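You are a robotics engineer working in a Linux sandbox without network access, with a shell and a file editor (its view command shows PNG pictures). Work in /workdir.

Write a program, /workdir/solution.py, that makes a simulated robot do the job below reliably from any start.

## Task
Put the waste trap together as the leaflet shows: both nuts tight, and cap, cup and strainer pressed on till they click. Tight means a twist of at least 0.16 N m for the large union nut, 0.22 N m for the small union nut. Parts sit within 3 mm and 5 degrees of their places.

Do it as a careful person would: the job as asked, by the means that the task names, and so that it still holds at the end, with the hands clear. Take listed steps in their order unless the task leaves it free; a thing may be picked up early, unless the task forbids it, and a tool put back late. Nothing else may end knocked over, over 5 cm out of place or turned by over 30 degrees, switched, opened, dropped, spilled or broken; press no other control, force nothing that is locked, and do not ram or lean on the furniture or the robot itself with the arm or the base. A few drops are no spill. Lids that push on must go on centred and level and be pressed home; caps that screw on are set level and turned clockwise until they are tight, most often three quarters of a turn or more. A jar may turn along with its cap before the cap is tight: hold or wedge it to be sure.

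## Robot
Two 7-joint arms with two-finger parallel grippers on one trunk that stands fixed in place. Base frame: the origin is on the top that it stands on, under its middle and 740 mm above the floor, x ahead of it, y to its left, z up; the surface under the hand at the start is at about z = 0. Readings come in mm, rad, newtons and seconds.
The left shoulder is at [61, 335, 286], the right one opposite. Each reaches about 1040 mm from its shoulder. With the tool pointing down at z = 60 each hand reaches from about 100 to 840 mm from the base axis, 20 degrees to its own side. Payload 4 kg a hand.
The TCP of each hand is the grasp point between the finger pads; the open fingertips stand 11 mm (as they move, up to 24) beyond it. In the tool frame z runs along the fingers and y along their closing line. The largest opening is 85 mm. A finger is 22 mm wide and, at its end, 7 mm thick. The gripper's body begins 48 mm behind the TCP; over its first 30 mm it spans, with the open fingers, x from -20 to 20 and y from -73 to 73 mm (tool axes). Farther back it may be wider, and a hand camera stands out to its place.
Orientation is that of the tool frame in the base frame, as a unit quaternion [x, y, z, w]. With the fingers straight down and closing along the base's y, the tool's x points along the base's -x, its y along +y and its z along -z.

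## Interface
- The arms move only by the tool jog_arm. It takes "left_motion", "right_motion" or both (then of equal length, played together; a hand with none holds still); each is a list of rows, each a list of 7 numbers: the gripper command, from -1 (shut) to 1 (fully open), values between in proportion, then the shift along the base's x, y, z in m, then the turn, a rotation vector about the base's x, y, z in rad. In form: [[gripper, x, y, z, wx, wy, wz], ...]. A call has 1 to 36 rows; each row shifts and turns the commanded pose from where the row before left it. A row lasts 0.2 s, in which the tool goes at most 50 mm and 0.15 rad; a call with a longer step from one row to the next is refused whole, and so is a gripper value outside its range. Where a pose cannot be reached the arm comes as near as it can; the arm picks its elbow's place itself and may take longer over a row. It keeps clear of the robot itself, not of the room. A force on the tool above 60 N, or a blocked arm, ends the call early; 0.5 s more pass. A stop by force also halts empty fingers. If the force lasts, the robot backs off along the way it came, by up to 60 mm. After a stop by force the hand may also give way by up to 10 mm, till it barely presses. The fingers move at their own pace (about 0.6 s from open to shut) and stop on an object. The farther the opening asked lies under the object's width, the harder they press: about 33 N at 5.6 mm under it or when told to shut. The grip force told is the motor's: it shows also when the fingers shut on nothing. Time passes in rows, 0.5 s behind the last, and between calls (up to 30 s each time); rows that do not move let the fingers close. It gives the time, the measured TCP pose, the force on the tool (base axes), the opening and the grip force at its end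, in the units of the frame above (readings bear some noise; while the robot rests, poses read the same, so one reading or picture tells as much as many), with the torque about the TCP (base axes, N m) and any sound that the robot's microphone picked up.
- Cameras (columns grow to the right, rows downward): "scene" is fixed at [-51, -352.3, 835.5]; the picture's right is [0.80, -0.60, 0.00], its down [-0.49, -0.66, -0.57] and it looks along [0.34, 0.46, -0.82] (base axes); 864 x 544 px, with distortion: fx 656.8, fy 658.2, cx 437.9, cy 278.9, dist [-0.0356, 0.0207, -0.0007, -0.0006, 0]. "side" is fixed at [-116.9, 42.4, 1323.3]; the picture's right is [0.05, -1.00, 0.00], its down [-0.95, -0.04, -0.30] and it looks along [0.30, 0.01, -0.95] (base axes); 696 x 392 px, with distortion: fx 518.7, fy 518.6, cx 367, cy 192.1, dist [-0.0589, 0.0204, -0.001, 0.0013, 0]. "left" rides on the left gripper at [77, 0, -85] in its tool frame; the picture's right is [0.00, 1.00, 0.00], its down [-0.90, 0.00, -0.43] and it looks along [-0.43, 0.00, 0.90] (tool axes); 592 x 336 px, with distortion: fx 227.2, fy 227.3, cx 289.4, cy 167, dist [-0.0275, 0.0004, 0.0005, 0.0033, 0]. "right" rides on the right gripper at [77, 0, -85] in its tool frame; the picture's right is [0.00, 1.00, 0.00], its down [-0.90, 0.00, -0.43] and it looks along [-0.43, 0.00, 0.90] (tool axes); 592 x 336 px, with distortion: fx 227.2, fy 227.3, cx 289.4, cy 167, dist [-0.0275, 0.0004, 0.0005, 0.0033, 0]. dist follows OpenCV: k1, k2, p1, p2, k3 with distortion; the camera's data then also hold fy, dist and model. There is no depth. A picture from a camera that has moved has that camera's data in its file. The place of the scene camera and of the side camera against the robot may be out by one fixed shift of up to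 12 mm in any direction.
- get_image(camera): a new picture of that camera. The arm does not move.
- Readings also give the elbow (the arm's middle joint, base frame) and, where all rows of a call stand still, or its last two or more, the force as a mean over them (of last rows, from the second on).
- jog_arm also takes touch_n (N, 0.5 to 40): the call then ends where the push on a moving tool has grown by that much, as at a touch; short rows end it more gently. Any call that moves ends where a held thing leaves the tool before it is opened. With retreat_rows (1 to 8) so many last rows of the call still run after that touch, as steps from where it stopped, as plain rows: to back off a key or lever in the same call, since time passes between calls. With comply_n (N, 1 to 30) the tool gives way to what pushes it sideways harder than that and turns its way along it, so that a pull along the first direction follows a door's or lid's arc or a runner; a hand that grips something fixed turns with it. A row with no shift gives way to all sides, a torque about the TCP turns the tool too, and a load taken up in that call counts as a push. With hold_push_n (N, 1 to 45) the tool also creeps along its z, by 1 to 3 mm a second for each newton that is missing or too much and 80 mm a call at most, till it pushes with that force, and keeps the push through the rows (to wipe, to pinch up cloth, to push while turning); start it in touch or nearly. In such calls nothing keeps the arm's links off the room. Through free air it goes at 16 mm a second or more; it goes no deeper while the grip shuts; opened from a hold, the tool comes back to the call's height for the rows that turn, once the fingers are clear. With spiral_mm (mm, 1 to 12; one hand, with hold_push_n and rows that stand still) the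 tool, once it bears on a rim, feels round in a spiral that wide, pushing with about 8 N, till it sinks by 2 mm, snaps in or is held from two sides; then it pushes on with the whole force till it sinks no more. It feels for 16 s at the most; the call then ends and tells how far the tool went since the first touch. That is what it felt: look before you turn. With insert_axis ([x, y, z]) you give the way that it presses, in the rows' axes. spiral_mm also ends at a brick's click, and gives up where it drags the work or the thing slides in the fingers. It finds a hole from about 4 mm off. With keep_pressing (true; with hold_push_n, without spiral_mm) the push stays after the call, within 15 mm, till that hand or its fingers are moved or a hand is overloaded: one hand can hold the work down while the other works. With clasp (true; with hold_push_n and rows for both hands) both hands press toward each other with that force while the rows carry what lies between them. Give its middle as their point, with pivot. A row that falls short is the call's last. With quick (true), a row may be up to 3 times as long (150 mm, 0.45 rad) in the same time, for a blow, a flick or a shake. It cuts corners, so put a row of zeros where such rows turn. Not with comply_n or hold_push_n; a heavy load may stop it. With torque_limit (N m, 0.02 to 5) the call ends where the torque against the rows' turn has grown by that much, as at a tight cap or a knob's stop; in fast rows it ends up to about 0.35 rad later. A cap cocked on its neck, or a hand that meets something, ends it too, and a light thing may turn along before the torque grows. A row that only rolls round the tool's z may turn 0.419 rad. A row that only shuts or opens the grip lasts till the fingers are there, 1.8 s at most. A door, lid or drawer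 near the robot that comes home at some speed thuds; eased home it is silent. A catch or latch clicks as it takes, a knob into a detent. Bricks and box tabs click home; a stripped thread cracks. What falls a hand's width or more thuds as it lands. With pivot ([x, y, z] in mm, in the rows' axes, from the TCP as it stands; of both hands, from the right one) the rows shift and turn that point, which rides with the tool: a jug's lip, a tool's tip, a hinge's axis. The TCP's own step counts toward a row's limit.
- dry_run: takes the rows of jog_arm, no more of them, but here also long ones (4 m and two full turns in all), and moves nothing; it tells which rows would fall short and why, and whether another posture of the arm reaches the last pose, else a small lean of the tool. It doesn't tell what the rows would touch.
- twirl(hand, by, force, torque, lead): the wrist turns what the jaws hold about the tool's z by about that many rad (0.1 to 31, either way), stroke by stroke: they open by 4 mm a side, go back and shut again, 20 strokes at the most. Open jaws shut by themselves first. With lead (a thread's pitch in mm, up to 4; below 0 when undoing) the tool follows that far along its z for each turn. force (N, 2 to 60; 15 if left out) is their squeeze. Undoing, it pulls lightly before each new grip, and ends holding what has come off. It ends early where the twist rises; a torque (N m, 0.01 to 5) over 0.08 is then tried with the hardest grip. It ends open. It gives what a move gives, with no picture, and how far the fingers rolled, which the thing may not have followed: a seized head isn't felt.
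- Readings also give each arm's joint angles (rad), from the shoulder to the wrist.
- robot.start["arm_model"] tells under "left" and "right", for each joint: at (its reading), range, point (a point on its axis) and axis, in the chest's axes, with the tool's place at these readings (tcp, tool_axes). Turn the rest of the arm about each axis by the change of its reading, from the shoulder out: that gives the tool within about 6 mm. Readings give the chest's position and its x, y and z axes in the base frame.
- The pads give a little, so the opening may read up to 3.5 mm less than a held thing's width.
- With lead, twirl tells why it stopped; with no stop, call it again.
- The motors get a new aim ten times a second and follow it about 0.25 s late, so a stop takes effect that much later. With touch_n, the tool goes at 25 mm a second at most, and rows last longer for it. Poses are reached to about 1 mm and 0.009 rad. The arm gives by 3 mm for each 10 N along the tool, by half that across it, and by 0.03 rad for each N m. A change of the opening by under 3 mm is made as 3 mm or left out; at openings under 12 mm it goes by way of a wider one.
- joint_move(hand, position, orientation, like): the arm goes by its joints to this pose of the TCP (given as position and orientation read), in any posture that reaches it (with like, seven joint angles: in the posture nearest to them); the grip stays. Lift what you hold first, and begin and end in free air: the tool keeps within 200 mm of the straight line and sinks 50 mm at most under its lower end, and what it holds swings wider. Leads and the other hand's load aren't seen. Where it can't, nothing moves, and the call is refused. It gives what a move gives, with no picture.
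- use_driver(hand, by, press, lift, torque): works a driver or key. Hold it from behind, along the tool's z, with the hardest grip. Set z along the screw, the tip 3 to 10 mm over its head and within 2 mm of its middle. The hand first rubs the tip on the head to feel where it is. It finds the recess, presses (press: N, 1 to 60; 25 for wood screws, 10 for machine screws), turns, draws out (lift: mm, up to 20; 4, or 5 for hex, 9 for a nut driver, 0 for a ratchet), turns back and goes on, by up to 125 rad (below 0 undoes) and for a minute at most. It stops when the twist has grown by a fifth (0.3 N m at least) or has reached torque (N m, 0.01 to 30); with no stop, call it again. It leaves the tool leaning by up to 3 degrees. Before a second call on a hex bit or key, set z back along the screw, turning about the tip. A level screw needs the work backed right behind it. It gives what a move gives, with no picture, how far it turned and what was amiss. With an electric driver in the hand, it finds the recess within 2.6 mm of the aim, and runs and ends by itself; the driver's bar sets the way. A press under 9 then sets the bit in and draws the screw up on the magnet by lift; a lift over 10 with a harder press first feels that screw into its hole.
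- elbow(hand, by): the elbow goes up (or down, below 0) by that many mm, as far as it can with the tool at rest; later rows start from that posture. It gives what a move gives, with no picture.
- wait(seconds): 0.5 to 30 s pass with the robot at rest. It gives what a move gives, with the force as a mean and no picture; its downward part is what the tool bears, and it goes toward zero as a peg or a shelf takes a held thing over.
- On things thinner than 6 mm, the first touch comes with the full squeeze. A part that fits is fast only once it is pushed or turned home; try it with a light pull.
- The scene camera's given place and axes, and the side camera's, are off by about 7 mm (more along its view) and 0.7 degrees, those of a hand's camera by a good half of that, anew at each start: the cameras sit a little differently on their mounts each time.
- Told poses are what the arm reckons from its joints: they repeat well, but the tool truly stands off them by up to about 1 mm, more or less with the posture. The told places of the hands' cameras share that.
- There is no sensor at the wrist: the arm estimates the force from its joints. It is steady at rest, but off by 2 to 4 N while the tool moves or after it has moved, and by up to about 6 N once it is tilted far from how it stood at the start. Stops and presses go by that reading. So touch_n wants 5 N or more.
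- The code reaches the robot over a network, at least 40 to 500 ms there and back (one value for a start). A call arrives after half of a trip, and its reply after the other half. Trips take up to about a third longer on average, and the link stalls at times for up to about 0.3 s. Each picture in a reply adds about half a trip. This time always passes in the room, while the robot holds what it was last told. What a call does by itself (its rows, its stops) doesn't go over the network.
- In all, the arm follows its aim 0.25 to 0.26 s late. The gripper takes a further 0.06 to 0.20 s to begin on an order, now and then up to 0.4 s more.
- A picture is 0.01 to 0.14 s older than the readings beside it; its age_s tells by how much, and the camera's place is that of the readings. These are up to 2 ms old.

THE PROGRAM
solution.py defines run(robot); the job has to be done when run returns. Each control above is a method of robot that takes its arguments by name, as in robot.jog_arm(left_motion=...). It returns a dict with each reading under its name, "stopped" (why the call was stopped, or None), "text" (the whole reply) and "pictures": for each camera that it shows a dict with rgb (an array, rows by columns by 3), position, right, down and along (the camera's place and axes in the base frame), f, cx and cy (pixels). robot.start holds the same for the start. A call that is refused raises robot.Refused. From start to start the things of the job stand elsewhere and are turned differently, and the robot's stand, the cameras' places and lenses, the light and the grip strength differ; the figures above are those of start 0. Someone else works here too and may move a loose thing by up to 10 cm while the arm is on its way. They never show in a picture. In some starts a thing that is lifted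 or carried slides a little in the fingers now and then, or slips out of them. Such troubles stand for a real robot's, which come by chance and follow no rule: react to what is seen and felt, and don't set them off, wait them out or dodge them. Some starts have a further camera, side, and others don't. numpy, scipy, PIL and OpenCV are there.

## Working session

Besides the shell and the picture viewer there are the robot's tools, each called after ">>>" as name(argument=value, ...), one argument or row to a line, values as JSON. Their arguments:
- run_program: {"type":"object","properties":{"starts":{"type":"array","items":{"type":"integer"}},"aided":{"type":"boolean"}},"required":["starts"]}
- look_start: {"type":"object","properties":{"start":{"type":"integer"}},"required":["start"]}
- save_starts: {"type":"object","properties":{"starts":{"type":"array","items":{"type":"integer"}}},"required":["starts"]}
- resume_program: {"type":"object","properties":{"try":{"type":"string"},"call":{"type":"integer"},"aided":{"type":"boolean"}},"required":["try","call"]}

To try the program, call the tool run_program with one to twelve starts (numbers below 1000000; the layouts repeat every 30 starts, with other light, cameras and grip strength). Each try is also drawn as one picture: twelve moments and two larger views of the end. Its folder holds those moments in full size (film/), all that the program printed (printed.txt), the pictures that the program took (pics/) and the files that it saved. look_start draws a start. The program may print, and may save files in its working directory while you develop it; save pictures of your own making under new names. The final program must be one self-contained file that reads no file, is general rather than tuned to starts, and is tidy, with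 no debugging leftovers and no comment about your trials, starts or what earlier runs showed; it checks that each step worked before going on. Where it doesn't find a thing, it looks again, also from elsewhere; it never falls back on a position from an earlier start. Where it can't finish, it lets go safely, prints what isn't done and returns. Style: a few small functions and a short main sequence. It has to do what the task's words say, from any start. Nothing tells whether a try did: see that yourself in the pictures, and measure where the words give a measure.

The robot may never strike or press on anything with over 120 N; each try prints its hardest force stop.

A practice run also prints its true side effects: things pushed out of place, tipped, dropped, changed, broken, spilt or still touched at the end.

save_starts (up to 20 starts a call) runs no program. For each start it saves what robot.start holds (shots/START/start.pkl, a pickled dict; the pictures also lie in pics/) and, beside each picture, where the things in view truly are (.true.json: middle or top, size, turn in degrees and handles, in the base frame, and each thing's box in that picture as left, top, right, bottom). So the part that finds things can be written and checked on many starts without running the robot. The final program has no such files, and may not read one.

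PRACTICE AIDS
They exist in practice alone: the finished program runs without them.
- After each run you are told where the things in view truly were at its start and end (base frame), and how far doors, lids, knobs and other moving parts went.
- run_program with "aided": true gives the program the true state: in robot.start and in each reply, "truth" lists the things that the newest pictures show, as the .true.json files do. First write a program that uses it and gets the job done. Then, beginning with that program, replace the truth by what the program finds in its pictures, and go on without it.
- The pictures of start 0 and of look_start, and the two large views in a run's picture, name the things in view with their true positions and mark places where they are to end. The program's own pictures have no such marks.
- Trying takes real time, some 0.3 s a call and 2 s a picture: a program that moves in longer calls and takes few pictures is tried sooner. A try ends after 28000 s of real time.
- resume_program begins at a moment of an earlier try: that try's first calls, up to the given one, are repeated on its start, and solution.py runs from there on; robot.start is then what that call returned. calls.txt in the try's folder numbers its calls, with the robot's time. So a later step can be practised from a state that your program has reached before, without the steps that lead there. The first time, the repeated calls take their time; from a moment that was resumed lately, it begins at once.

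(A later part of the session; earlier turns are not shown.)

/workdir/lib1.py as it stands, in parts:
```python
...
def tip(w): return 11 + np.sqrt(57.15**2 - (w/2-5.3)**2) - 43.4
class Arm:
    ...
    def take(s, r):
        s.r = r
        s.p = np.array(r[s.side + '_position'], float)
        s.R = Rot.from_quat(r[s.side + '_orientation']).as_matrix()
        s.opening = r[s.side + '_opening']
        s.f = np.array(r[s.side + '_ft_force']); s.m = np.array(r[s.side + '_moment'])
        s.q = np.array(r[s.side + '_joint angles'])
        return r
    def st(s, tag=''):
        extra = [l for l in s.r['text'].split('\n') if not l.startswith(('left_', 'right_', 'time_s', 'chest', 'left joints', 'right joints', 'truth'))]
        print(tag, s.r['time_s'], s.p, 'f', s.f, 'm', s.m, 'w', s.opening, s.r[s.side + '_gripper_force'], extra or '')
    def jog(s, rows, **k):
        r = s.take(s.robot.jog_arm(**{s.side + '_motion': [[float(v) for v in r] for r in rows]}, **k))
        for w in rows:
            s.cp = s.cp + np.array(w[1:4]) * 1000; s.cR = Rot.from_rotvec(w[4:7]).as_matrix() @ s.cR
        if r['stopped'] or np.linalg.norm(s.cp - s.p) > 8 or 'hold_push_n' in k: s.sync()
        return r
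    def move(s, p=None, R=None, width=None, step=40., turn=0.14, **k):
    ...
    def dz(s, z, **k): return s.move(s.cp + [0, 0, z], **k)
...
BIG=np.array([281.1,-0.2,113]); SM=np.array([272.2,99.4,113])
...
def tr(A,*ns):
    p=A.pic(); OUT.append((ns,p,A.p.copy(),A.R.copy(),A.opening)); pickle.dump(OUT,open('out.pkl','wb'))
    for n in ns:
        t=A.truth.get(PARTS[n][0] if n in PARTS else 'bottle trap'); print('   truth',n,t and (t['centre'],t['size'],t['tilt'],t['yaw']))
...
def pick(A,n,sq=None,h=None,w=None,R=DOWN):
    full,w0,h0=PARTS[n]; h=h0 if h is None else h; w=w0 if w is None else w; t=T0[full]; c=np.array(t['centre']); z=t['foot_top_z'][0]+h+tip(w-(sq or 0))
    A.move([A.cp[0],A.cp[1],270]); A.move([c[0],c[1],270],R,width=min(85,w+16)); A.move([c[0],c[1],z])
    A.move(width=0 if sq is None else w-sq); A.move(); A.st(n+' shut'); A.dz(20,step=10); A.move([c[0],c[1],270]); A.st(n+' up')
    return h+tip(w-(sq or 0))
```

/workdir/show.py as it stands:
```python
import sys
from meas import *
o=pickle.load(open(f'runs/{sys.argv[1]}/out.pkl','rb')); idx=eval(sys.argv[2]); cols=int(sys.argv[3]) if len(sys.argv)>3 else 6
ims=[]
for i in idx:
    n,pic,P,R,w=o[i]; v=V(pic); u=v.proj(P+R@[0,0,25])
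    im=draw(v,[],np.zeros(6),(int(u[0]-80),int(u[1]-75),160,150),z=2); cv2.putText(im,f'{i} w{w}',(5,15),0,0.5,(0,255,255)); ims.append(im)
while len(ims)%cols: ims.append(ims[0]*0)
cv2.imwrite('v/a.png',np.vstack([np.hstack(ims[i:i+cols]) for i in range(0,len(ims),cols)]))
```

>>> resume_program(
  try="008_start30",
  call=64,
  aided=true,
)

```text
start 30: the program ran to its end; ended at 123 s after 45 calls; force stops 0; side effects: none; picture: runs/012_start30/film.png
truly, at the start (base frame, mm): bottle trap middle [276.0, 46.0, 61.0], turned 95.0 degrees; tail pipe middle [408.0, 142.0, 51.0], turned 115.0 degrees; hose tail middle [438.0, 7.0, 39.0], turned -130.0 degrees; large sealing ring middle [290.0, 240.0, 13.0], turned -90.0 degrees; small sealing ring middle [402.0, -148.0, 13.0], turned -175.0 degrees; sink gasket middle [255.0, 315.0, 19.0], turned -90.0 degrees; large union nut middle [215.0, 240.0, 22.0], turned -90.0 degrees; small union nut middle [167.0, -90.0, 22.0], turned -18.0 degrees; blanking cap middle [251.0, -172.0, 17.0], turned 20.0 degrees; waste cup middle [401.0, 358.0, 32.0], turned 136.0 degrees; sink strainer middle [318.0, -174.0, 27.0], turned -174.0 degrees; waste trap leaflet middle [565.0, 80.0, 133.0], turned -90.0 degrees; green work board middle [295.0, 80.0, 12.0], turned -90.0 degrees
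truly, at the end (base frame, mm): bottle trap middle [276.0, 46.0, 61.0], turned 95.0 degrees; tail pipe middle [281.0, 0.0, 131.0], turned 115.0 degrees; hose tail middle [272.0, 100.0, 127.0], turned -130.0 degrees; large sealing ring middle [281.0, -1.0, 171.0], turned -88.0 degrees; small sealing ring middle [272.0, 100.0, 118.0], turned -177.0 degrees; sink gasket middle [255.0, 315.0, 19.0], turned -90.0 degrees; large union nut middle [215.0, 240.0, 22.0], turned -90.0 degrees; small union nut middle [167.0, -90.0, 22.0], turned -18.0 degrees; blanking cap middle [251.0, -172.0, 17.0], turned 20.0 degrees; waste cup middle [401.0, 358.0, 32.0], turned 136.0 degrees; sink strainer middle [318.0, -174.0, 27.0], turned -174.0 degrees; green work board middle [295.0, 80.0, 12.0], turned -90.0 degrees; waste trap leaflet middle [565.0, 80.0, 133.0], turned -90.0 degrees
red shut 81.3 [ 401.5 -147.1   35.3] f [-0.4 -0.7  1.7] m [ 0.08  0.03 -0.08] w 14.4 41.5 
red up 84.3 [ 401.7 -147.6  269. ] f [-0.2 -0.1 -2.2] m [ 0.13 -0.16  0.  ] w 14.4 41.9 
   truth red ([402.0, -148.0, 246.0], [30.0, 30.0, 9.0], 0, -175.0)
   truth red ([272.0, 99.0, 216.0], [30.0, 30.0, 9.0], 0, -175.0)
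   truth red ([272.0, 100.0, 173.0], [30.0, 30.0, 9.0], 0, -174.0)
1.6 3.8 [-0.6 -0.3 -0.6] 14.4 | 0.3 2.5 [-0.8 -0.7  0. ] 14.4 | 0.3 2.5 [-0.8 -1.5  3.8] 14.4 | 0.3 2.5 [-0.8 -1.9  5.8] 14.4 | 0.3 2.5 [-1.5 -2.1  9.4] 14.4 | 
   truth red ([273.0, 100.0, 171.0], [30.0, 30.0, 9.0], 0, -174.0)
open 96.9 [272.2 100.2 193.1] f [-0.7 -1.  -0.2] m [ 0.19 -0.22  0.12] w 36.4 0.0 
   truth red ([272.0, 100.0, 159.0], [30.0, 30.0, 9.0], 23, -176.0)
   truth red ([272.0, 100.0, 118.0], [30.0, 30.0, 9.0], 0, -177.0)
blue shut 106.5 [290.1 239.9  33.4] f [ 0.1 -0.3  1. ] m [-0.07 -0.06 -0.06] w 19.2 38.3 
blue up 109.8 [289.7 239.8 268.6] f [-0.5  0.2 -1.4] m [-0.03 -0.2   0.15] w 19.2 39.1 
   truth blue ([290.0, 239.0, 248.0], [41.0, 41.0, 9.0], 1, -90.0)
   truth blue ([281.0, 0.0, 217.0], [41.0, 41.0, 9.0], 1, -90.0)
   truth blue ([281.0, -1.0, 181.0], [41.0, 41.0, 9.0], 1, -90.0)
1.1 2.2 [-1.   1.  -0.7] 19.2 | -0.2 0.9 [-1.2  0.3 -0.2] 19.2 | -0.6 0.5 [-1.1 -0.3  2.1] 19.2 | -0.7 0.4 [-1.4 -1.4  6.8] 19.2 | 
   truth blue ([281.0, 0.0, 178.0], [41.0, 41.0, 9.0], 1, -90.0)
open 121.0 [281.5   0.  197.3] f [-0.5 -0.1 -0.2] m [-0.08 -0.19  0.19] w 47.2 0.0 
   truth blue ([281.0, -1.0, 172.0], [41.0, 41.0, 9.0], 18, -88.0)
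   truth blue ([281.0, -1.0, 171.0], [41.0, 41.0, 9.0], 18, -88.0)
```

```bash
cd /workdir; python3 show.py 012_start30 "range(12)" 6
```

```text
(no output)
```

View /workdir/v/a.png

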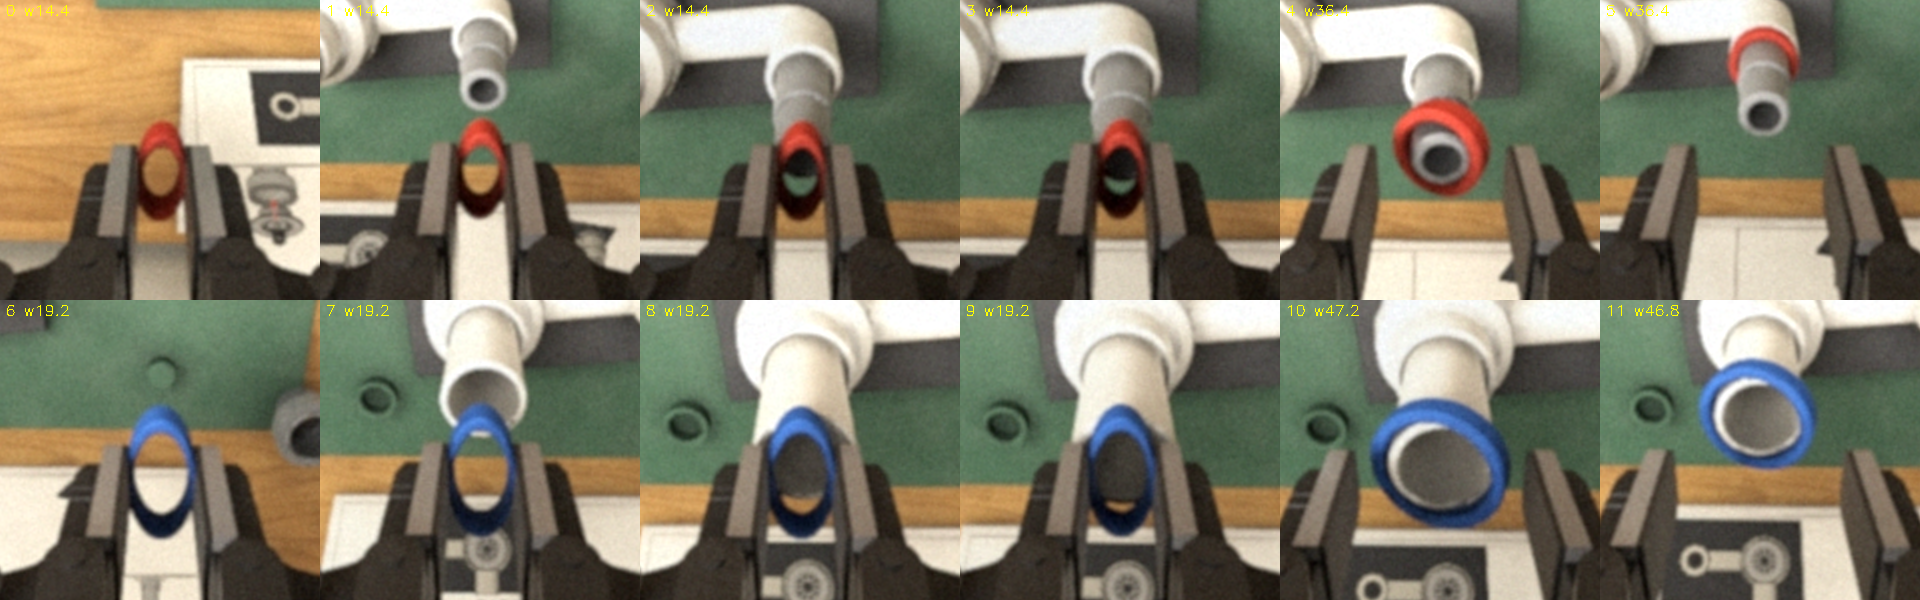

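```bash
cd /workdir; cat > solution.py <<'EOF'
import sys, os
sys.path.insert(0,'/workdir')
from lib1 import *
def run(robot):
    A=Arm(robot,'right')
    A.move(BIG+[0,0,60+15+tip(34)],width=34.5)
    for i in range(12):
        A.dz(-2); print(round(A.p[2]-tip(34)-173,1),A.f,end=' | ')
        if A.f[2]>8: break
    tr(A,'blue'); A.move(BIG+[0,0,30+tip(34)],touch_n=8); A.st(); tr(A,'blue'); A.move(width=45); A.dz(60); tr(A,'blue')
    L=Arm(robot,'left'); L.move([450,400,380])
    for n,S,top in (('lnut',BIG,173),('snut',SM,166)):
        d=pick(A,n,None,h=10); A.move(S+[0,0,d+100]); A.move([S[0],S[1],top+d-14]); tr(A,n)
        for i in range(14):
            A.dz(-1.5); print(round(A.p[2]-d-top,1),A.f,end=' | ')
            if A.f[2]>10: break
        print()
        A.move([S[0],S[1],113+d+3],touch_n=8); A.st(); 
        for i in range(24):
            A.dz(-1.5); print(round(A.p[2]-d-113,1),A.f,end=' | ')
            if A.f[2]>8: break
        print(); tr(A,n,'trap')
        break
EOF
```

```text
(no output)
```

>>> resume_program(
  try="012_start30",
  call=109,
  aided=true,
)

```text
start 30: the program ran to its end; ended at 184 s after 56 calls; force stops 0; side effects: trap nut large is still touched; picture: runs/013_start30/film.png
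truly, at the start (base frame, mm): bottle trap middle [276.0, 46.0, 61.0], turned 95.0 degrees; tail pipe middle [408.0, 142.0, 51.0], turned 115.0 degrees; hose tail middle [438.0, 7.0, 39.0], turned -130.0 degrees; large sealing ring middle [290.0, 240.0, 13.0], turned -90.0 degrees; small sealing ring middle [402.0, -148.0, 13.0], turned -175.0 degrees; sink gasket middle [255.0, 315.0, 19.0], turned -90.0 degrees; large union nut middle [215.0, 240.0, 22.0], turned -90.0 degrees; small union nut middle [167.0, -90.0, 22.0], turned -18.0 degrees; blanking cap middle [251.0, -172.0, 17.0], turned 20.0 degrees; waste cup middle [401.0, 358.0, 32.0], turned 136.0 degrees; sink strainer middle [318.0, -174.0, 27.0], turned -174.0 degrees; waste trap leaflet middle [565.0, 80.0, 133.0], turned -90.0 degrees; green work board middle [295.0, 80.0, 12.0], turned -90.0 degrees
truly, at the end (base frame, mm): bottle trap middle [276.0, 45.0, 61.0], turned 95.0 degrees; tail pipe middle [281.0, 0.0, 131.0], turned 115.0 degrees; hose tail middle [272.0, 99.0, 127.0], turned -130.0 degrees; large sealing ring middle [281.0, 0.0, 118.0], turned -81.0 degrees; small sealing ring middle [272.0, 99.0, 118.0], turned -177.0 degrees; sink gasket middle [255.0, 314.0, 19.0], turned -90.0 degrees; large union nut middle [281.0, 0.0, 119.0], turned -90.0 degrees; small union nut middle [167.0, -91.0, 22.0], turned -18.0 degrees; blanking cap middle [251.0, -173.0, 17.0], turned 20.0 degrees; waste cup middle [401.0, 357.0, 32.0], turned 136.0 degrees; sink strainer middle [318.0, -175.0, 27.0], turned -174.0 degrees; green work board middle [295.0, 79.0, 12.0], turned -90.0 degrees; waste trap leaflet middle [565.0, 80.0, 133.0], turned -90.0 degrees
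13.1 [-0.4 -0.4 -0.5] | 11.0 [-0.8 -0.1 -0.2] | 8.7 [-0.7  0.7 -0.1] | 6.7 [-1.8  0.5 -0.7] | 4.6 [-1.3  0.7 -0.4] | 2.5 [-0.8  0.1 -1. ] | 0.6 [-1.5  0.6 -0.9] | -0.9 [-1.1  0.5 -0.5] | -2.9 [-1.1  0.8 -0.8] | -4.9 [-1.2  0.  -1. ] | -7.0 [-0.9 -0.3 -0.4] | -9.1 [-0.9  0.  -0.6] |    truth blue ([282.0, 1.0, 118.0], [41.0, 41.0, 9.0], 0, -80.0)
 137.7 [281.4   0.3 166.6] f [ 0.6  0.6 -0.6] m [-0.11 -0.07  0.14] w 34.8 0.1 
   truth blue ([282.0, 1.0, 118.0], [41.0, 41.0, 9.0], 0, -80.0)
   truth blue ([282.0, 1.0, 118.0], [41.0, 41.0, 9.0], 0, -80.0)
lnut shut 150.2 [215.7 239.8  38. ] f [-0.7  1.  -0.5] m [-0.05 -0.08  0.15] w 52.8 41.5 
lnut up 153.4 [215.4 239.5 269.3] f [-0.3 -0.7 -1.9] m [ 0.28 -0.14  0.06] w 52.8 41.7 
   truth lnut ([281.0, 0.0, 172.0], [53.0, 53.0, 27.0], 0, -90.0)
-16.1 [-0.3  0.3 -1.3] | -17.3 [-0.4  0.5 -1.5] | -18.7 [-0.9  0.7 -1.7] | -20.8 [-0.6  0.1 -1.8] | -21.8 [-0.7  0.4 -1.8] | -24.0 [-0.2  0.8 -1.9] | -25.3 [-0.5  0.7 -1.7] | -26.4 [-0.5  0.2 -0.8] | -27.9 [-0.3  0.7 -0.5] | -29.4 [ 0.3  0.8 -0.9] | -31.0 [ 0.8  0.7 -0.9] | -32.3 [ 0.8  0.1 -0.6] | -34.0 [ 0.4  0.4 -0.5] | -35.6 [-0.1  0.5  0.1] | 
 173.5 [281.9  -0.4 145.8] f [-0.7  0.7 -1.5] m [-0.05 -0.11  0.11] w 52.8 41.5 
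1.3 [-0.4  0.3 -1.5] | -0.8 [ 0.   0.1 -1.2] | -1.8 [-0.3 -0.5 -1.9] | -3.7 [-0.1 -0.5 -2. ] | -5.1 [-0.3 -0.4 -1.8] | -6.2 [-1.2  1.3 -1.6] | -8.2 [ 0.1  0.3 -1.5] | -8.2 [-0.2 -0.5  1.4] | -8.2 [-0.6 -1.6  6.1] | -8.2 [-0.9 -2.1  8.6] | 
   truth lnut ([281.0, 0.0, 119.0], [53.0, 53.0, 27.0], 0, -90.0)
   truth trap ([276.0, 45.0, 61.0], [200.0, 122.0, 105.0], 0, 95.0)
```

```bash
cd /workdir; ls; cat lib1.py; cat solution.py; tail -30 runs/013_start30/calls.txt
```

```text
__pycache__
kin.py
lib0.py
lib1.py
m1.py
m2.py
m3.py
meas.py
pics
runs
shots
show.py
solution.py
start0
truth0.json
v
import numpy as np, cv2, pickle, os, time
from scipy.spatial.transform import Rotation as Rot
np.set_printoptions(precision=2,suppress=True,linewidth=150)
DOWN = np.array([[-1., 0, 0], [0, 1, 0], [0, 0, -1]])
def Rz(a): return Rot.from_rotvec([0, 0, a]).as_matrix()
def Ry(a): return Rot.from_rotvec([0, a, 0]).as_matrix()
def Rx(a): return Rot.from_rotvec([a, 0, 0]).as_matrix()
CAM_P = np.array([77., 0, -85])
def tip(w): return 11 + np.sqrt(57.15**2 - (w/2-5.3)**2) - 43.4
class Arm:
    def __init__(s, robot, side):
        s.robot, s.side = robot, side
        s.take(robot.start); s.sync()
        s.grip = min(1, s.opening / 42.5 - 1)
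    def sync(s): s.cp, s.cR = s.p.copy(), s.R.copy()
    def take(s, r):
        s.r = r
        s.p = np.array(r[s.side + '_position'], float)
        s.R = Rot.from_quat(r[s.side + '_orientation']).as_matrix()
        s.opening = r[s.side + '_opening']
        s.f = np.array(r[s.side + '_ft_force']); s.m = np.array(r[s.side + '_moment'])
        s.q = np.array(r[s.side + '_joint angles'])
        return r
    def st(s, tag=''):
        extra = [l for l in s.r['text'].split('\n') if not l.startswith(('left_', 'right_', 'time_s', 'chest', 'left joints', 'right joints', 'truth'))]
        print(tag, s.r['time_s'], s.p, 'f', s.f, 'm', s.m, 'w', s.opening, s.r[s.side + '_gripper_force'], extra or '')
    def jog(s, rows, **k):
        r = s.take(s.robot.jog_arm(**{s.side + '_motion': [[float(v) for v in r] for r in rows]}, **k))
        for w in rows:
            s.cp = s.cp + np.array(w[1:4]) * 1000; s.cR = Rot.from_rotvec(w[4:7]).as_matrix() @ s.cR
        if r['stopped'] or np.linalg.norm(s.cp - s.p) > 8 or 'hold_push_n' in k: s.sync()
        return r
    def move(s, p=None, R=None, width=None, step=40., turn=0.14, **k):
        if width is not None: s.grip = float(np.clip(width / 42.5 - 1, -1, 1))
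        d = np.zeros(3) if p is None else np.asarray(p, float) - s.cp
        w = np.zeros(3) if R is None else Rot.from_matrix(R @ s.cR.T).as_rotvec()
        n = max(1, int(np.ceil(max(np.linalg.norm(d) / step, np.linalg.norm(w) / turn))))
        rows = [[s.grip, *(d / n / 1000), *(w / n)]] * n
        for i in range(0, n, 36):
            r = s.jog(rows[i:i + 36], **k)
            if r['stopped']: break
        return r
    def dz(s, z, **k): return s.move(s.cp + [0, 0, z], **k)
    def jm(s, p, R):
        s.take(s.robot.joint_move(hand=s.side, position=[float(v) for v in p], orientation=list(Rot.from_matrix(R).as_quat()))); s.sync()
    def pic(s):
        r = s.robot.get_image(camera=s.side); s.truth = {t['name']: t for t in r.get('truth', [])}
        return r['pictures'][s.side]
PARTS = dict(pipe=('tail pipe', 32, 55), hose=('hose tail', 19, 58), blue=('large sealing ring', 41, 1.5), red=('small sealing ring', 30, 1.5), gasket=('sink gasket', 58, -2),
    lnut=('large union nut', 53, 6), snut=('small union nut', 42, 6), cap=('blanking cap', 26, 5), cup=('waste cup', 58, 29), strainer=('sink strainer', 14, 27))
BIG=np.array([281.1,-0.2,113]); SM=np.array([272.2,99.4,113])
OUT=[]
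def tr(A,*ns):
    p=A.pic(); OUT.append((ns,p,A.p.copy(),A.R.copy(),A.opening)); pickle.dump(OUT,open('out.pkl','wb'))
    for n in ns:
        t=A.truth.get(PARTS[n][0] if n in PARTS else 'bottle trap'); print('   truth',n,t and (t['centre'],t['size'],t['tilt'],t['yaw']))
T0={t['name']:t for t in __import__('json').load(open('/workdir/shots/0/pics/000_scene.true.json'))['things']}
def pick(A,n,sq=None,h=None,w=None,R=DOWN):
    full,w0,h0=PARTS[n]; h=h0 if h is None else h; w=w0 if w is None else w; t=T0[full]; c=np.array(t['centre']); z=t['foot_top_z'][0]+h+tip(w-(sq or 0))
    A.move([A.cp[0],A.cp[1],270]); A.move([c[0],c[1],270],R,width=min(85,w+16)); A.move([c[0],c[1],z])
    A.move(width=0 if sq is None else w-sq); A.move(); A.st(n+' shut'); A.dz(20,step=10); A.move([c[0],c[1],270]); A.st(n+' up')
    return h+tip(w-(sq or 0))
import sys, os
sys.path.insert(0,'/workdir')
from lib1 import *
def run(robot):
    A=Arm(robot,'right')
    A.move(BIG+[0,0,60+15+tip(34)],width=34.5)
    for i in range(12):
        A.dz(-2); print(round(A.p[2]-tip(34)-173,1),A.f,end=' | ')
        if A.f[2]>8: break
    tr(A,'blue'); A.move(BIG+[0,0,30+tip(34)],touch_n=8); A.st(); tr(A,'blue'); A.move(width=45); A.dz(60); tr(A,'blue')
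    L=Arm(robot,'left'); L.move([450,400,380])
    for n,S,top in (('lnut',BIG,173),('snut',SM,166)):
        d=pick(A,n,None,h=10); A.move(S+[0,0,d+100]); A.move([S[0],S[1],top+d-14]); tr(A,n)
        for i in range(14):
            A.dz(-1.5); print(round(A.p[2]-d-top,1),A.f,end=' | ')
            if A.f[2]>10: break
        print()
        A.move([S[0],S[1],113+d+3],touch_n=8); A.st(); 
        for i in range(24):
            A.dz(-1.5); print(round(A.p[2]-d-113,1),A.f,end=' | ')
            if A.f[2]>8: break
        print(); tr(A,n,'trap')
        break
136 153.4 s jog_arm
137 156.2 s jog_arm
138 158.1 s jog_arm
139 158.4 s get_image
140 159.4 s jog_arm
141 160.4 s jog_arm
142 161.3 s jog_arm
143 162.3 s jog_arm
144 163.2 s jog_arm
145 164.2 s jog_arm
146 165.1 s jog_arm
147 166.1 s jog_arm
148 167.0 s jog_arm
149 168.0 s jog_arm
150 168.9 s jog_arm
151 169.9 s jog_arm
152 170.9 s jog_arm
153 171.8 s jog_arm
154 173.5 s jog_arm
155 174.5 s jog_arm
156 175.4 s jog_arm
157 176.4 s jog_arm
158 177.4 s jog_arm
159 178.3 s jog_arm
160 179.3 s jog_arm
161 180.2 s jog_arm
162 181.2 s jog_arm
163 182.2 s jog_arm
164 183.1 s jog_arm
165 183.3 s get_image
```

```bash
cd /workdir; cat meas.py; cat kin.py; cat show.py; cat lib0.py; ls runs
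```

```text
import numpy as np, cv2, pickle
from scipy.spatial.transform import Rotation as Rot
from scipy.optimize import least_squares
from scipy import ndimage as ndi

class V:
    def __init__(s, pic, side='left'):
        s.rgb = pic['rgb']; s.side = side
        s.R0 = Rot.from_matrix(np.array([pic['right'], pic['down'], pic['along']]).T).as_matrix()
        s.p0 = np.array(pic['position'], float)
        s.K = np.array([pic['f'], pic['fy']]); s.c = np.array([pic['cx'], pic['cy']]); s.dist = np.array(pic['dist'])
        s.img = cv2.GaussianBlur(s.rgb.astype(np.float32), (0, 0), 0.6)
    def pose(s, cal):
        return s.R0 @ Rot.from_rotvec(cal[3:] / 100).as_matrix(), s.p0 + s.R0 @ cal[:3]
    def proj(s, X, cal=np.zeros(6)):
        R, p = s.pose(cal)
        Y = (X - p) @ R
        x, y = Y[..., 0] / Y[..., 2], Y[..., 1] / Y[..., 2]
        k1, k2, p1, p2, k3 = s.dist
        r2 = x * x + y * y
        g = 1 + r2 * (k1 + r2 * (k2 + r2 * k3))
        return np.stack([x * g + 2 * p1 * x * y + p2 * (r2 + 2 * x * x), y * g + p1 * (r2 + 2 * y * y) + 2 * p2 * x * y], -1) * s.K + s.c
    def ray(s, uv, cal=np.zeros(6)):
        R, p = s.pose(cal)
        K = np.array([[s.K[0], 0, s.c[0]], [0, s.K[1], s.c[1]], [0, 0, 1]])
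        xy = cv2.undistortPoints(np.array(uv, float).reshape(-1, 1, 2), K, s.dist).reshape(-1, 2)
        d = np.c_[xy, np.ones(len(xy))] @ R.T
        return p, d / np.linalg.norm(d, axis=1, keepdims=True)
    def edge(s, uv, n, reach):
        t = np.arange(-reach - 1, reach + 1.01, 0.5)
        P = (uv[:, None] + t[None, :, None] * n[:, None]).astype(np.float32)
        I = cv2.remap(s.img, P[..., 0], P[..., 1], cv2.INTER_CUBIC, borderMode=cv2.BORDER_REPLICATE)
        g = np.linalg.norm(I[:, 2:] - I[:, :-2], axis=2); t = t[1:-1]
        peak = (g[:, 1:-1] >= g[:, 2:]) & (g[:, 1:-1] > g[:, :-2])
        sc = g[:, 1:-1] * peak * np.exp(-0.5 * (t[1:-1] / reach) ** 2)
        i = sc.argmax(1) + 1; k = np.arange(len(i))
        a, b, c = g[k, i - 1], g[k, i], g[k, i + 1]
        off = t[i] + 0.25 * (a - c) / np.minimum(a - 2 * b + c, -1e-3)
        H, W = s.rgb.shape[:2]
        ok = (sc.max(1) > 5) & (uv[:, 0] > 3) & (uv[:, 0] < W - 4) & (uv[:, 1] > 3) & (uv[:, 1] < H - 4)
        return off, b, ok

def circ(c, r, n=60, a=np.array([0, 0, 1.])):
    u = np.cross(a, [0.3, 1, 0.1]); u /= np.linalg.norm(u); v = np.cross(a, u)
    t = np.arange(n) * 2 * np.pi / n
    return c + r * (np.cos(t)[:, None] * u + np.sin(t)[:, None] * v)

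def fit(views, curves, x0, reaches=(8, 5, 3, 2, 2), prior=None, calof=lambda x, v: x[:6]):
    """curves(x) -> list of closed (n,3) arrays"""
    x = np.array(x0, float)
    for reach in reaches:
        obs = []
        for v in views:
            for k, C in enumerate(curves(x)):
                uv = v.proj(C, calof(x, v)); tg = np.roll(uv, -1, 0) - np.roll(uv, 1, 0)
                n = tg[:, ::-1] * [1, -1]; n /= np.linalg.norm(n, axis=1, keepdims=True)
                off, b, ok = v.edge(uv, n, reach)
                obs.append((v, k, ok, (uv + off[:, None] * n)[ok], n[ok], np.minimum(b[ok] / 25, 1)))
        def res(x):
            C = curves(x)
            r = [w * ((v.proj(C[k][ok], calof(x, v)) - t) * n).sum(1) for v, k, ok, t, n, w in obs]
            return np.concatenate(r + ([prior(x)] if prior else []))
        s = least_squares(res, x, loss='cauchy', f_scale=reach / 4); x = s.x
    return x, np.median(np.abs(s.fun))

def draw(v, curves, cal, box=None, z=4, col=(0, 0, 255)):
    uvs = [v.proj(C, cal) for C in curves]
    if box is None:
        a = np.vstack(uvs); m = (a.min(0) + a.max(0)) / 2
        box = (int(m[0] - 60), int(m[1] - 60), 120, 120)
    M = np.array([[z, 0, -box[0] * z], [0, z, -box[1] * z]], float)
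    im = cv2.warpAffine(v.rgb[:, :, ::-1].copy(), M, (box[2] * z, box[3] * z), flags=cv2.INTER_CUBIC)
    for uv in uvs:
        for p in (uv - box[:2]) * z:
            cv2.circle(im, (int(p[0] * 8), int(p[1] * 8)), 8, col, -1, cv2.LINE_AA, 3)
    return im
import numpy as np, pickle
from scipy.spatial.transform import Rotation as Rot
def fk(m, q, chest=np.array([0,0,286.])):
    R=np.eye(3); t=np.zeros(3); pts=[]; axs=[]
    for a,p,d in zip(np.array(m['axis']),np.array(m['point']),np.array(q)-m['at']):
        pts.append(R@p+t+chest); axs.append(R@a)
        Q=Rot.from_rotvec(a/np.linalg.norm(a)*d).as_matrix()
        t=t+R@(p-Q@p); R=R@Q
    return R@m['tcp']+t+chest, R@np.array(m['tool_axes']).T, np.array(pts), np.array(axs)
if __name__=='__main__':
    d=pickle.load(open('shots/0/start.pkl','rb'))
    np.set_printoptions(precision=3,suppress=True)
    for s in ('left','right'):
        p,R,pts,axs=fk(d['arm_model'][s],np.zeros(7)); print(p,R,pts,axs,sep='\n')
import sys
from meas import *
o=pickle.load(open(f'runs/{sys.argv[1]}/out.pkl','rb')); idx=eval(sys.argv[2]); cols=int(sys.argv[3]) if len(sys.argv)>3 else 6
ims=[]
for i in idx:
    n,pic,P,R,w=o[i]; v=V(pic); u=v.proj(P+R@[0,0,25])
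    im=draw(v,[],np.zeros(6),(int(u[0]-80),int(u[1]-75),160,150),z=2); cv2.putText(im,f'{i} w{w}',(5,15),0,0.5,(0,255,255)); ims.append(im)
while len(ims)%cols: ims.append(ims[0]*0)
cv2.imwrite('v/a.png',np.vstack([np.hstack(ims[i:i+cols]) for i in range(0,len(ims),cols)]))
import numpy as np, cv2, pickle, os, time
from scipy.spatial.transform import Rotation as Rot

DOWN = np.array([[-1., 0, 0], [0, 1, 0], [0, 0, -1]])
def Rz(a): return Rot.from_rotvec([0, 0, a]).as_matrix()
def Ry(a): return Rot.from_rotvec([0, a, 0]).as_matrix()
def Rx(a): return Rot.from_rotvec([a, 0, 0]).as_matrix()
CAM_P = np.array([77., 0, -85])
CAM_R = np.array([[0, 1, 0], [-0.9035, 0, -0.4286], [-0.4286, 0, 0.9035]]).T

class Arm:
    def __init__(s, robot, side):
        s.robot, s.side = robot, side
        s.take(robot.start)
        s.grip = s.opening / 42.5 - 1
    def take(s, r):
        s.r = r
        s.p = np.array(r[s.side + '_position'], float)
        s.R = Rot.from_quat(r[s.side + '_orientation']).as_matrix()
        s.opening = r[s.side + '_opening']
        s.f = np.array(r[s.side + '_ft_force']); s.m = np.array(r[s.side + '_moment'])
        s.q = np.array(r[s.side + '_joint angles'])
        return r
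    def jog(s, rows, **k):
        return s.take(s.robot.jog_arm(**{s.side + '_motion': [[float(v) for v in r] for r in rows]}, **k))
    def move(s, p=None, R=None, width=None, step=40., turn=0.13, **k):
        if width is not None: s.grip = float(np.clip(width / 42.5 - 1, -1, 1))
        d = np.zeros(3) if p is None else np.asarray(p, float) - s.p
        w = np.zeros(3) if R is None else Rot.from_matrix(R @ s.R.T).as_rotvec()
        n = max(1, int(np.ceil(max(np.linalg.norm(d) / step, np.linalg.norm(w) / turn))))
        rows = [[s.grip, *(d / n / 1000), *(w / n)]] * n
        for i in range(0, n, 36):
            r = s.jog(rows[i:i + 36], **k)
            if r['stopped']: print('stopped', r['stopped']); break
        return r
    def pic(s):
        return s.robot.get_image(camera=s.side)['pictures'][s.side]
003_start0
004_start0
005_start0
006_start0
007_start30
008_start30
009_start30
010_start30
011_start30
012_start30
013_start30
```

View /workdir/start0/pics/000_scene.png

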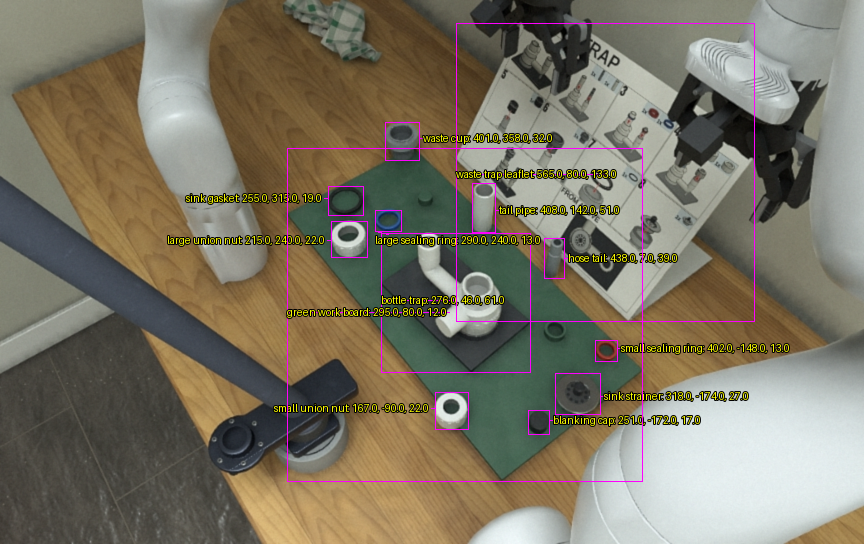

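View /workdir/runs/013_start30/film.png

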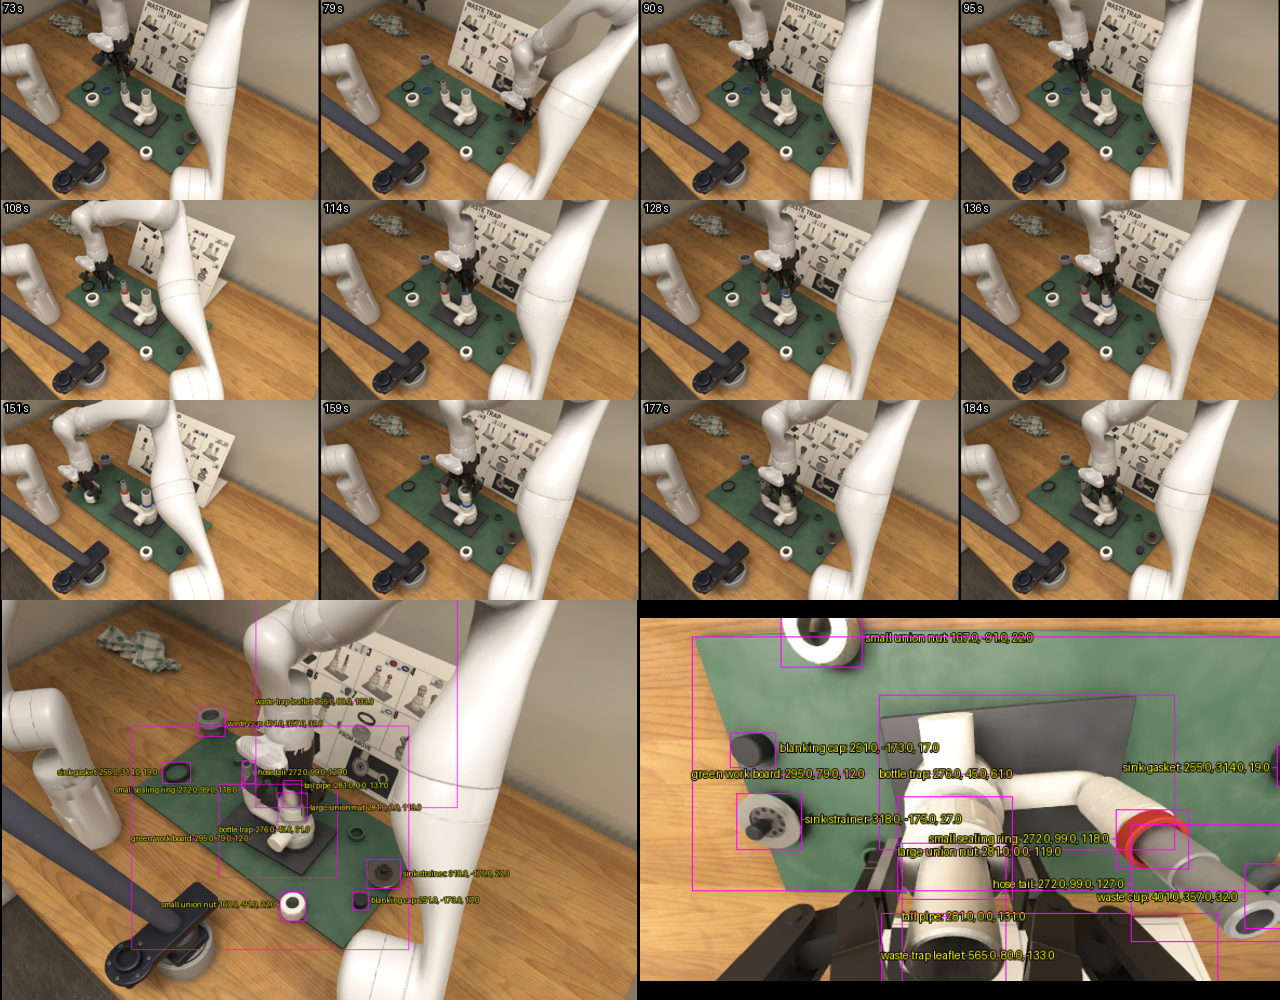

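```bash
cd /workdir; cat > solution.py <<'EOF'
import sys, os
sys.path.insert(0,'/workdir')
from lib1 import *
def run(robot):
    A=Arm(robot,'right'); A.grip=-1
    print(A.r['text'])
    for i in range(14):
        r=A.jog([[-1,0,0,0,0,0,-0.15]]*2,hold_push_n=8,torque_limit=0.6); A.st(i)
        if r['stopped'] or abs(A.q[6])>2.8: break
        if i%3==2: tr(A,'lnut','trap')
    tr(A,'lnut','trap','pipe')
EOF
```

```text
(no output)
```

>>> resume_program(
  try="013_start30",
  call=165,
  aided=true,
)

```text
start 30: the program ran to its end; ended at 202 s after 19 calls; force stops 0; side effects: trap nut large is still touched; picture: runs/014_start30/film.png
truly, at the start (base frame, mm): bottle trap middle [276.0, 46.0, 61.0], turned 95.0 degrees; tail pipe middle [408.0, 142.0, 51.0], turned 115.0 degrees; hose tail middle [438.0, 7.0, 39.0], turned -130.0 degrees; large sealing ring middle [290.0, 240.0, 13.0], turned -90.0 degrees; small sealing ring middle [402.0, -148.0, 13.0], turned -175.0 degrees; sink gasket middle [255.0, 315.0, 19.0], turned -90.0 degrees; large union nut middle [215.0, 240.0, 22.0], turned -90.0 degrees; small union nut middle [167.0, -90.0, 22.0], turned -18.0 degrees; blanking cap middle [251.0, -172.0, 17.0], turned 20.0 degrees; waste cup middle [401.0, 358.0, 32.0], turned 136.0 degrees; sink strainer middle [318.0, -174.0, 27.0], turned -174.0 degrees; waste trap leaflet middle [565.0, 80.0, 133.0], turned -90.0 degrees; green work board middle [295.0, 80.0, 12.0], turned -90.0 degrees
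truly, at the end (base frame, mm): bottle trap middle [276.0, 45.0, 61.0], turned 95.0 degrees; tail pipe middle [281.0, 0.0, 131.0], turned 115.0 degrees; hose tail middle [273.0, 99.0, 127.0], turned -130.0 degrees; large sealing ring middle [282.0, 0.0, 118.0], turned -80.0 degrees; small sealing ring middle [273.0, 99.0, 118.0], turned -177.0 degrees; sink gasket middle [255.0, 315.0, 19.0], turned -90.0 degrees; large union nut middle [281.0, 0.0, 117.0], turned 30.0 degrees; small union nut middle [167.0, -90.0, 22.0], turned -18.0 degrees; blanking cap middle [251.0, -172.0, 17.0], turned 20.0 degrees; waste cup middle [401.0, 358.0, 32.0], turned 136.0 degrees; sink strainer middle [318.0, -174.0, 27.0], turned -174.0 degrees; green work board middle [295.0, 80.0, 12.0], turned -90.0 degrees; waste trap leaflet middle [565.0, 80.0, 133.0], turned -90.0 degrees
taken
0 184.6 [281.7  -0.3 135.4] f [-1.2 -2.2  6.7] m [ 0.14 -0.07  0.13] w 52.8 41.7 
1 185.8 [281.8  -0.6 135.2] f [-1.1 -0.4  6.7] m [-0.01  0.   -0.06] w 52.8 42.2 
2 187.0 [281.6  -0.9 135.1] f [-2.6 -3.9  7.3] m [0.14 0.06 0.  ] w 52.8 41.7 
   truth lnut ([281.0, 0.0, 118.0], [53.0, 53.0, 27.0], 0, -141.0)
   truth trap ([276.0, 45.0, 61.0], [200.0, 122.0, 105.0], 0, 95.0)
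3 188.5 [281.3  -1.  134.9] f [-3.4 -3.7  7.2] m [ 0.15 -0.15  0.07] w 52.8 41.6 
4 189.7 [280.9  -1.  134.8] f [-2.6 -3.   7.1] m [ 0.07  0.08 -0.03] w 52.8 41.6 
5 190.9 [280.6  -0.9 134.6] f [-1.8 -2.6  6.7] m [0.06 0.08 0.15] w 52.8 41.6 
   truth lnut ([281.0, 0.0, 118.0], [53.0, 53.0, 27.0], 0, 167.0)
   truth trap ([276.0, 45.0, 61.0], [200.0, 122.0, 105.0], 0, 95.0)
6 192.5 [280.4  -0.6 134.6] f [-5.3 -4.9  8.1] m [ 0.33 -0.18  0.1 ] w 52.8 41.9 
7 193.7 [280.2  -0.4 134.5] f [-5.9 -3.1  6.3] m [ 0.12 -0.17  0.13] w 52.8 41.9 
8 194.9 [280.   -0.1 134.4] f [-6.9 -2.8  6.6] m [ 0.14 -0.36  0.04] w 52.8 42.0 
   truth lnut ([281.0, 0.0, 118.0], [53.0, 53.0, 27.0], 0, 116.0)
   truth trap ([276.0, 45.0, 61.0], [200.0, 122.0, 105.0], 0, 95.0)
9 196.5 [279.8   0.1 133.9] f [-4.6 -2.   6. ] m [ 0.15 -0.18  0.11] w 52.8 41.6 
10 197.8 [279.8   0.5 133.8] f [-4.9 -0.5  6.3] m [ 0.09 -0.1   0.  ] w 52.8 41.8 
11 199.0 [280.1   0.7 134. ] f [-6.  -1.2  7.3] m [ 0.12 -0.25  0.09] w 52.8 41.9 
   truth lnut ([281.0, 0.0, 117.0], [53.0, 53.0, 27.0], 0, 64.0)
   truth trap ([276.0, 45.0, 61.0], [200.0, 122.0, 105.0], 0, 95.0)
12 200.6 [280.3   0.9 133.8] f [-4.8 -0.5  7.6] m [ 0.06 -0.04 -0.02] w 52.8 42.3 
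13 201.8 [280.6   1.1 133.7] f [-4.2  0.4  8.4] m [-0.09 -0.02  0.01] w 52.8 42.0 
   truth lnut ([281.0, 0.0, 117.0], [53.0, 53.0, 27.0], 0, 30.0)
   truth trap ([276.0, 45.0, 61.0], [200.0, 122.0, 105.0], 0, 95.0)
   truth pipe ([281.0, 0.0, 131.0], [32.0, 32.0, 85.0], 0, 115.0)
```

```bash
cd /workdir; cat > solution.py <<'EOF'
import sys, os
sys.path.insert(0,'/workdir')
from lib1 import *
def run(robot):
    A=Arm(robot,'right'); A.grip=-1
    for i in range(4):
        r=A.take(robot.twirl(hand='right',by=6.3,force=15,torque=0.3,lead=2.5)); A.st(i); print(A.q, [k for k in r if k not in ('text','truth')] if i==0 else '')
        tr(A,'lnut','trap')
        if r['stopped']: break
    tr(A,'lnut','trap','pipe')
EOF
tail -3 runs/014_start30/calls.txt
```

```text
182 200.6 s jog_arm
183 201.8 s jog_arm
184 202.1 s get_image
```

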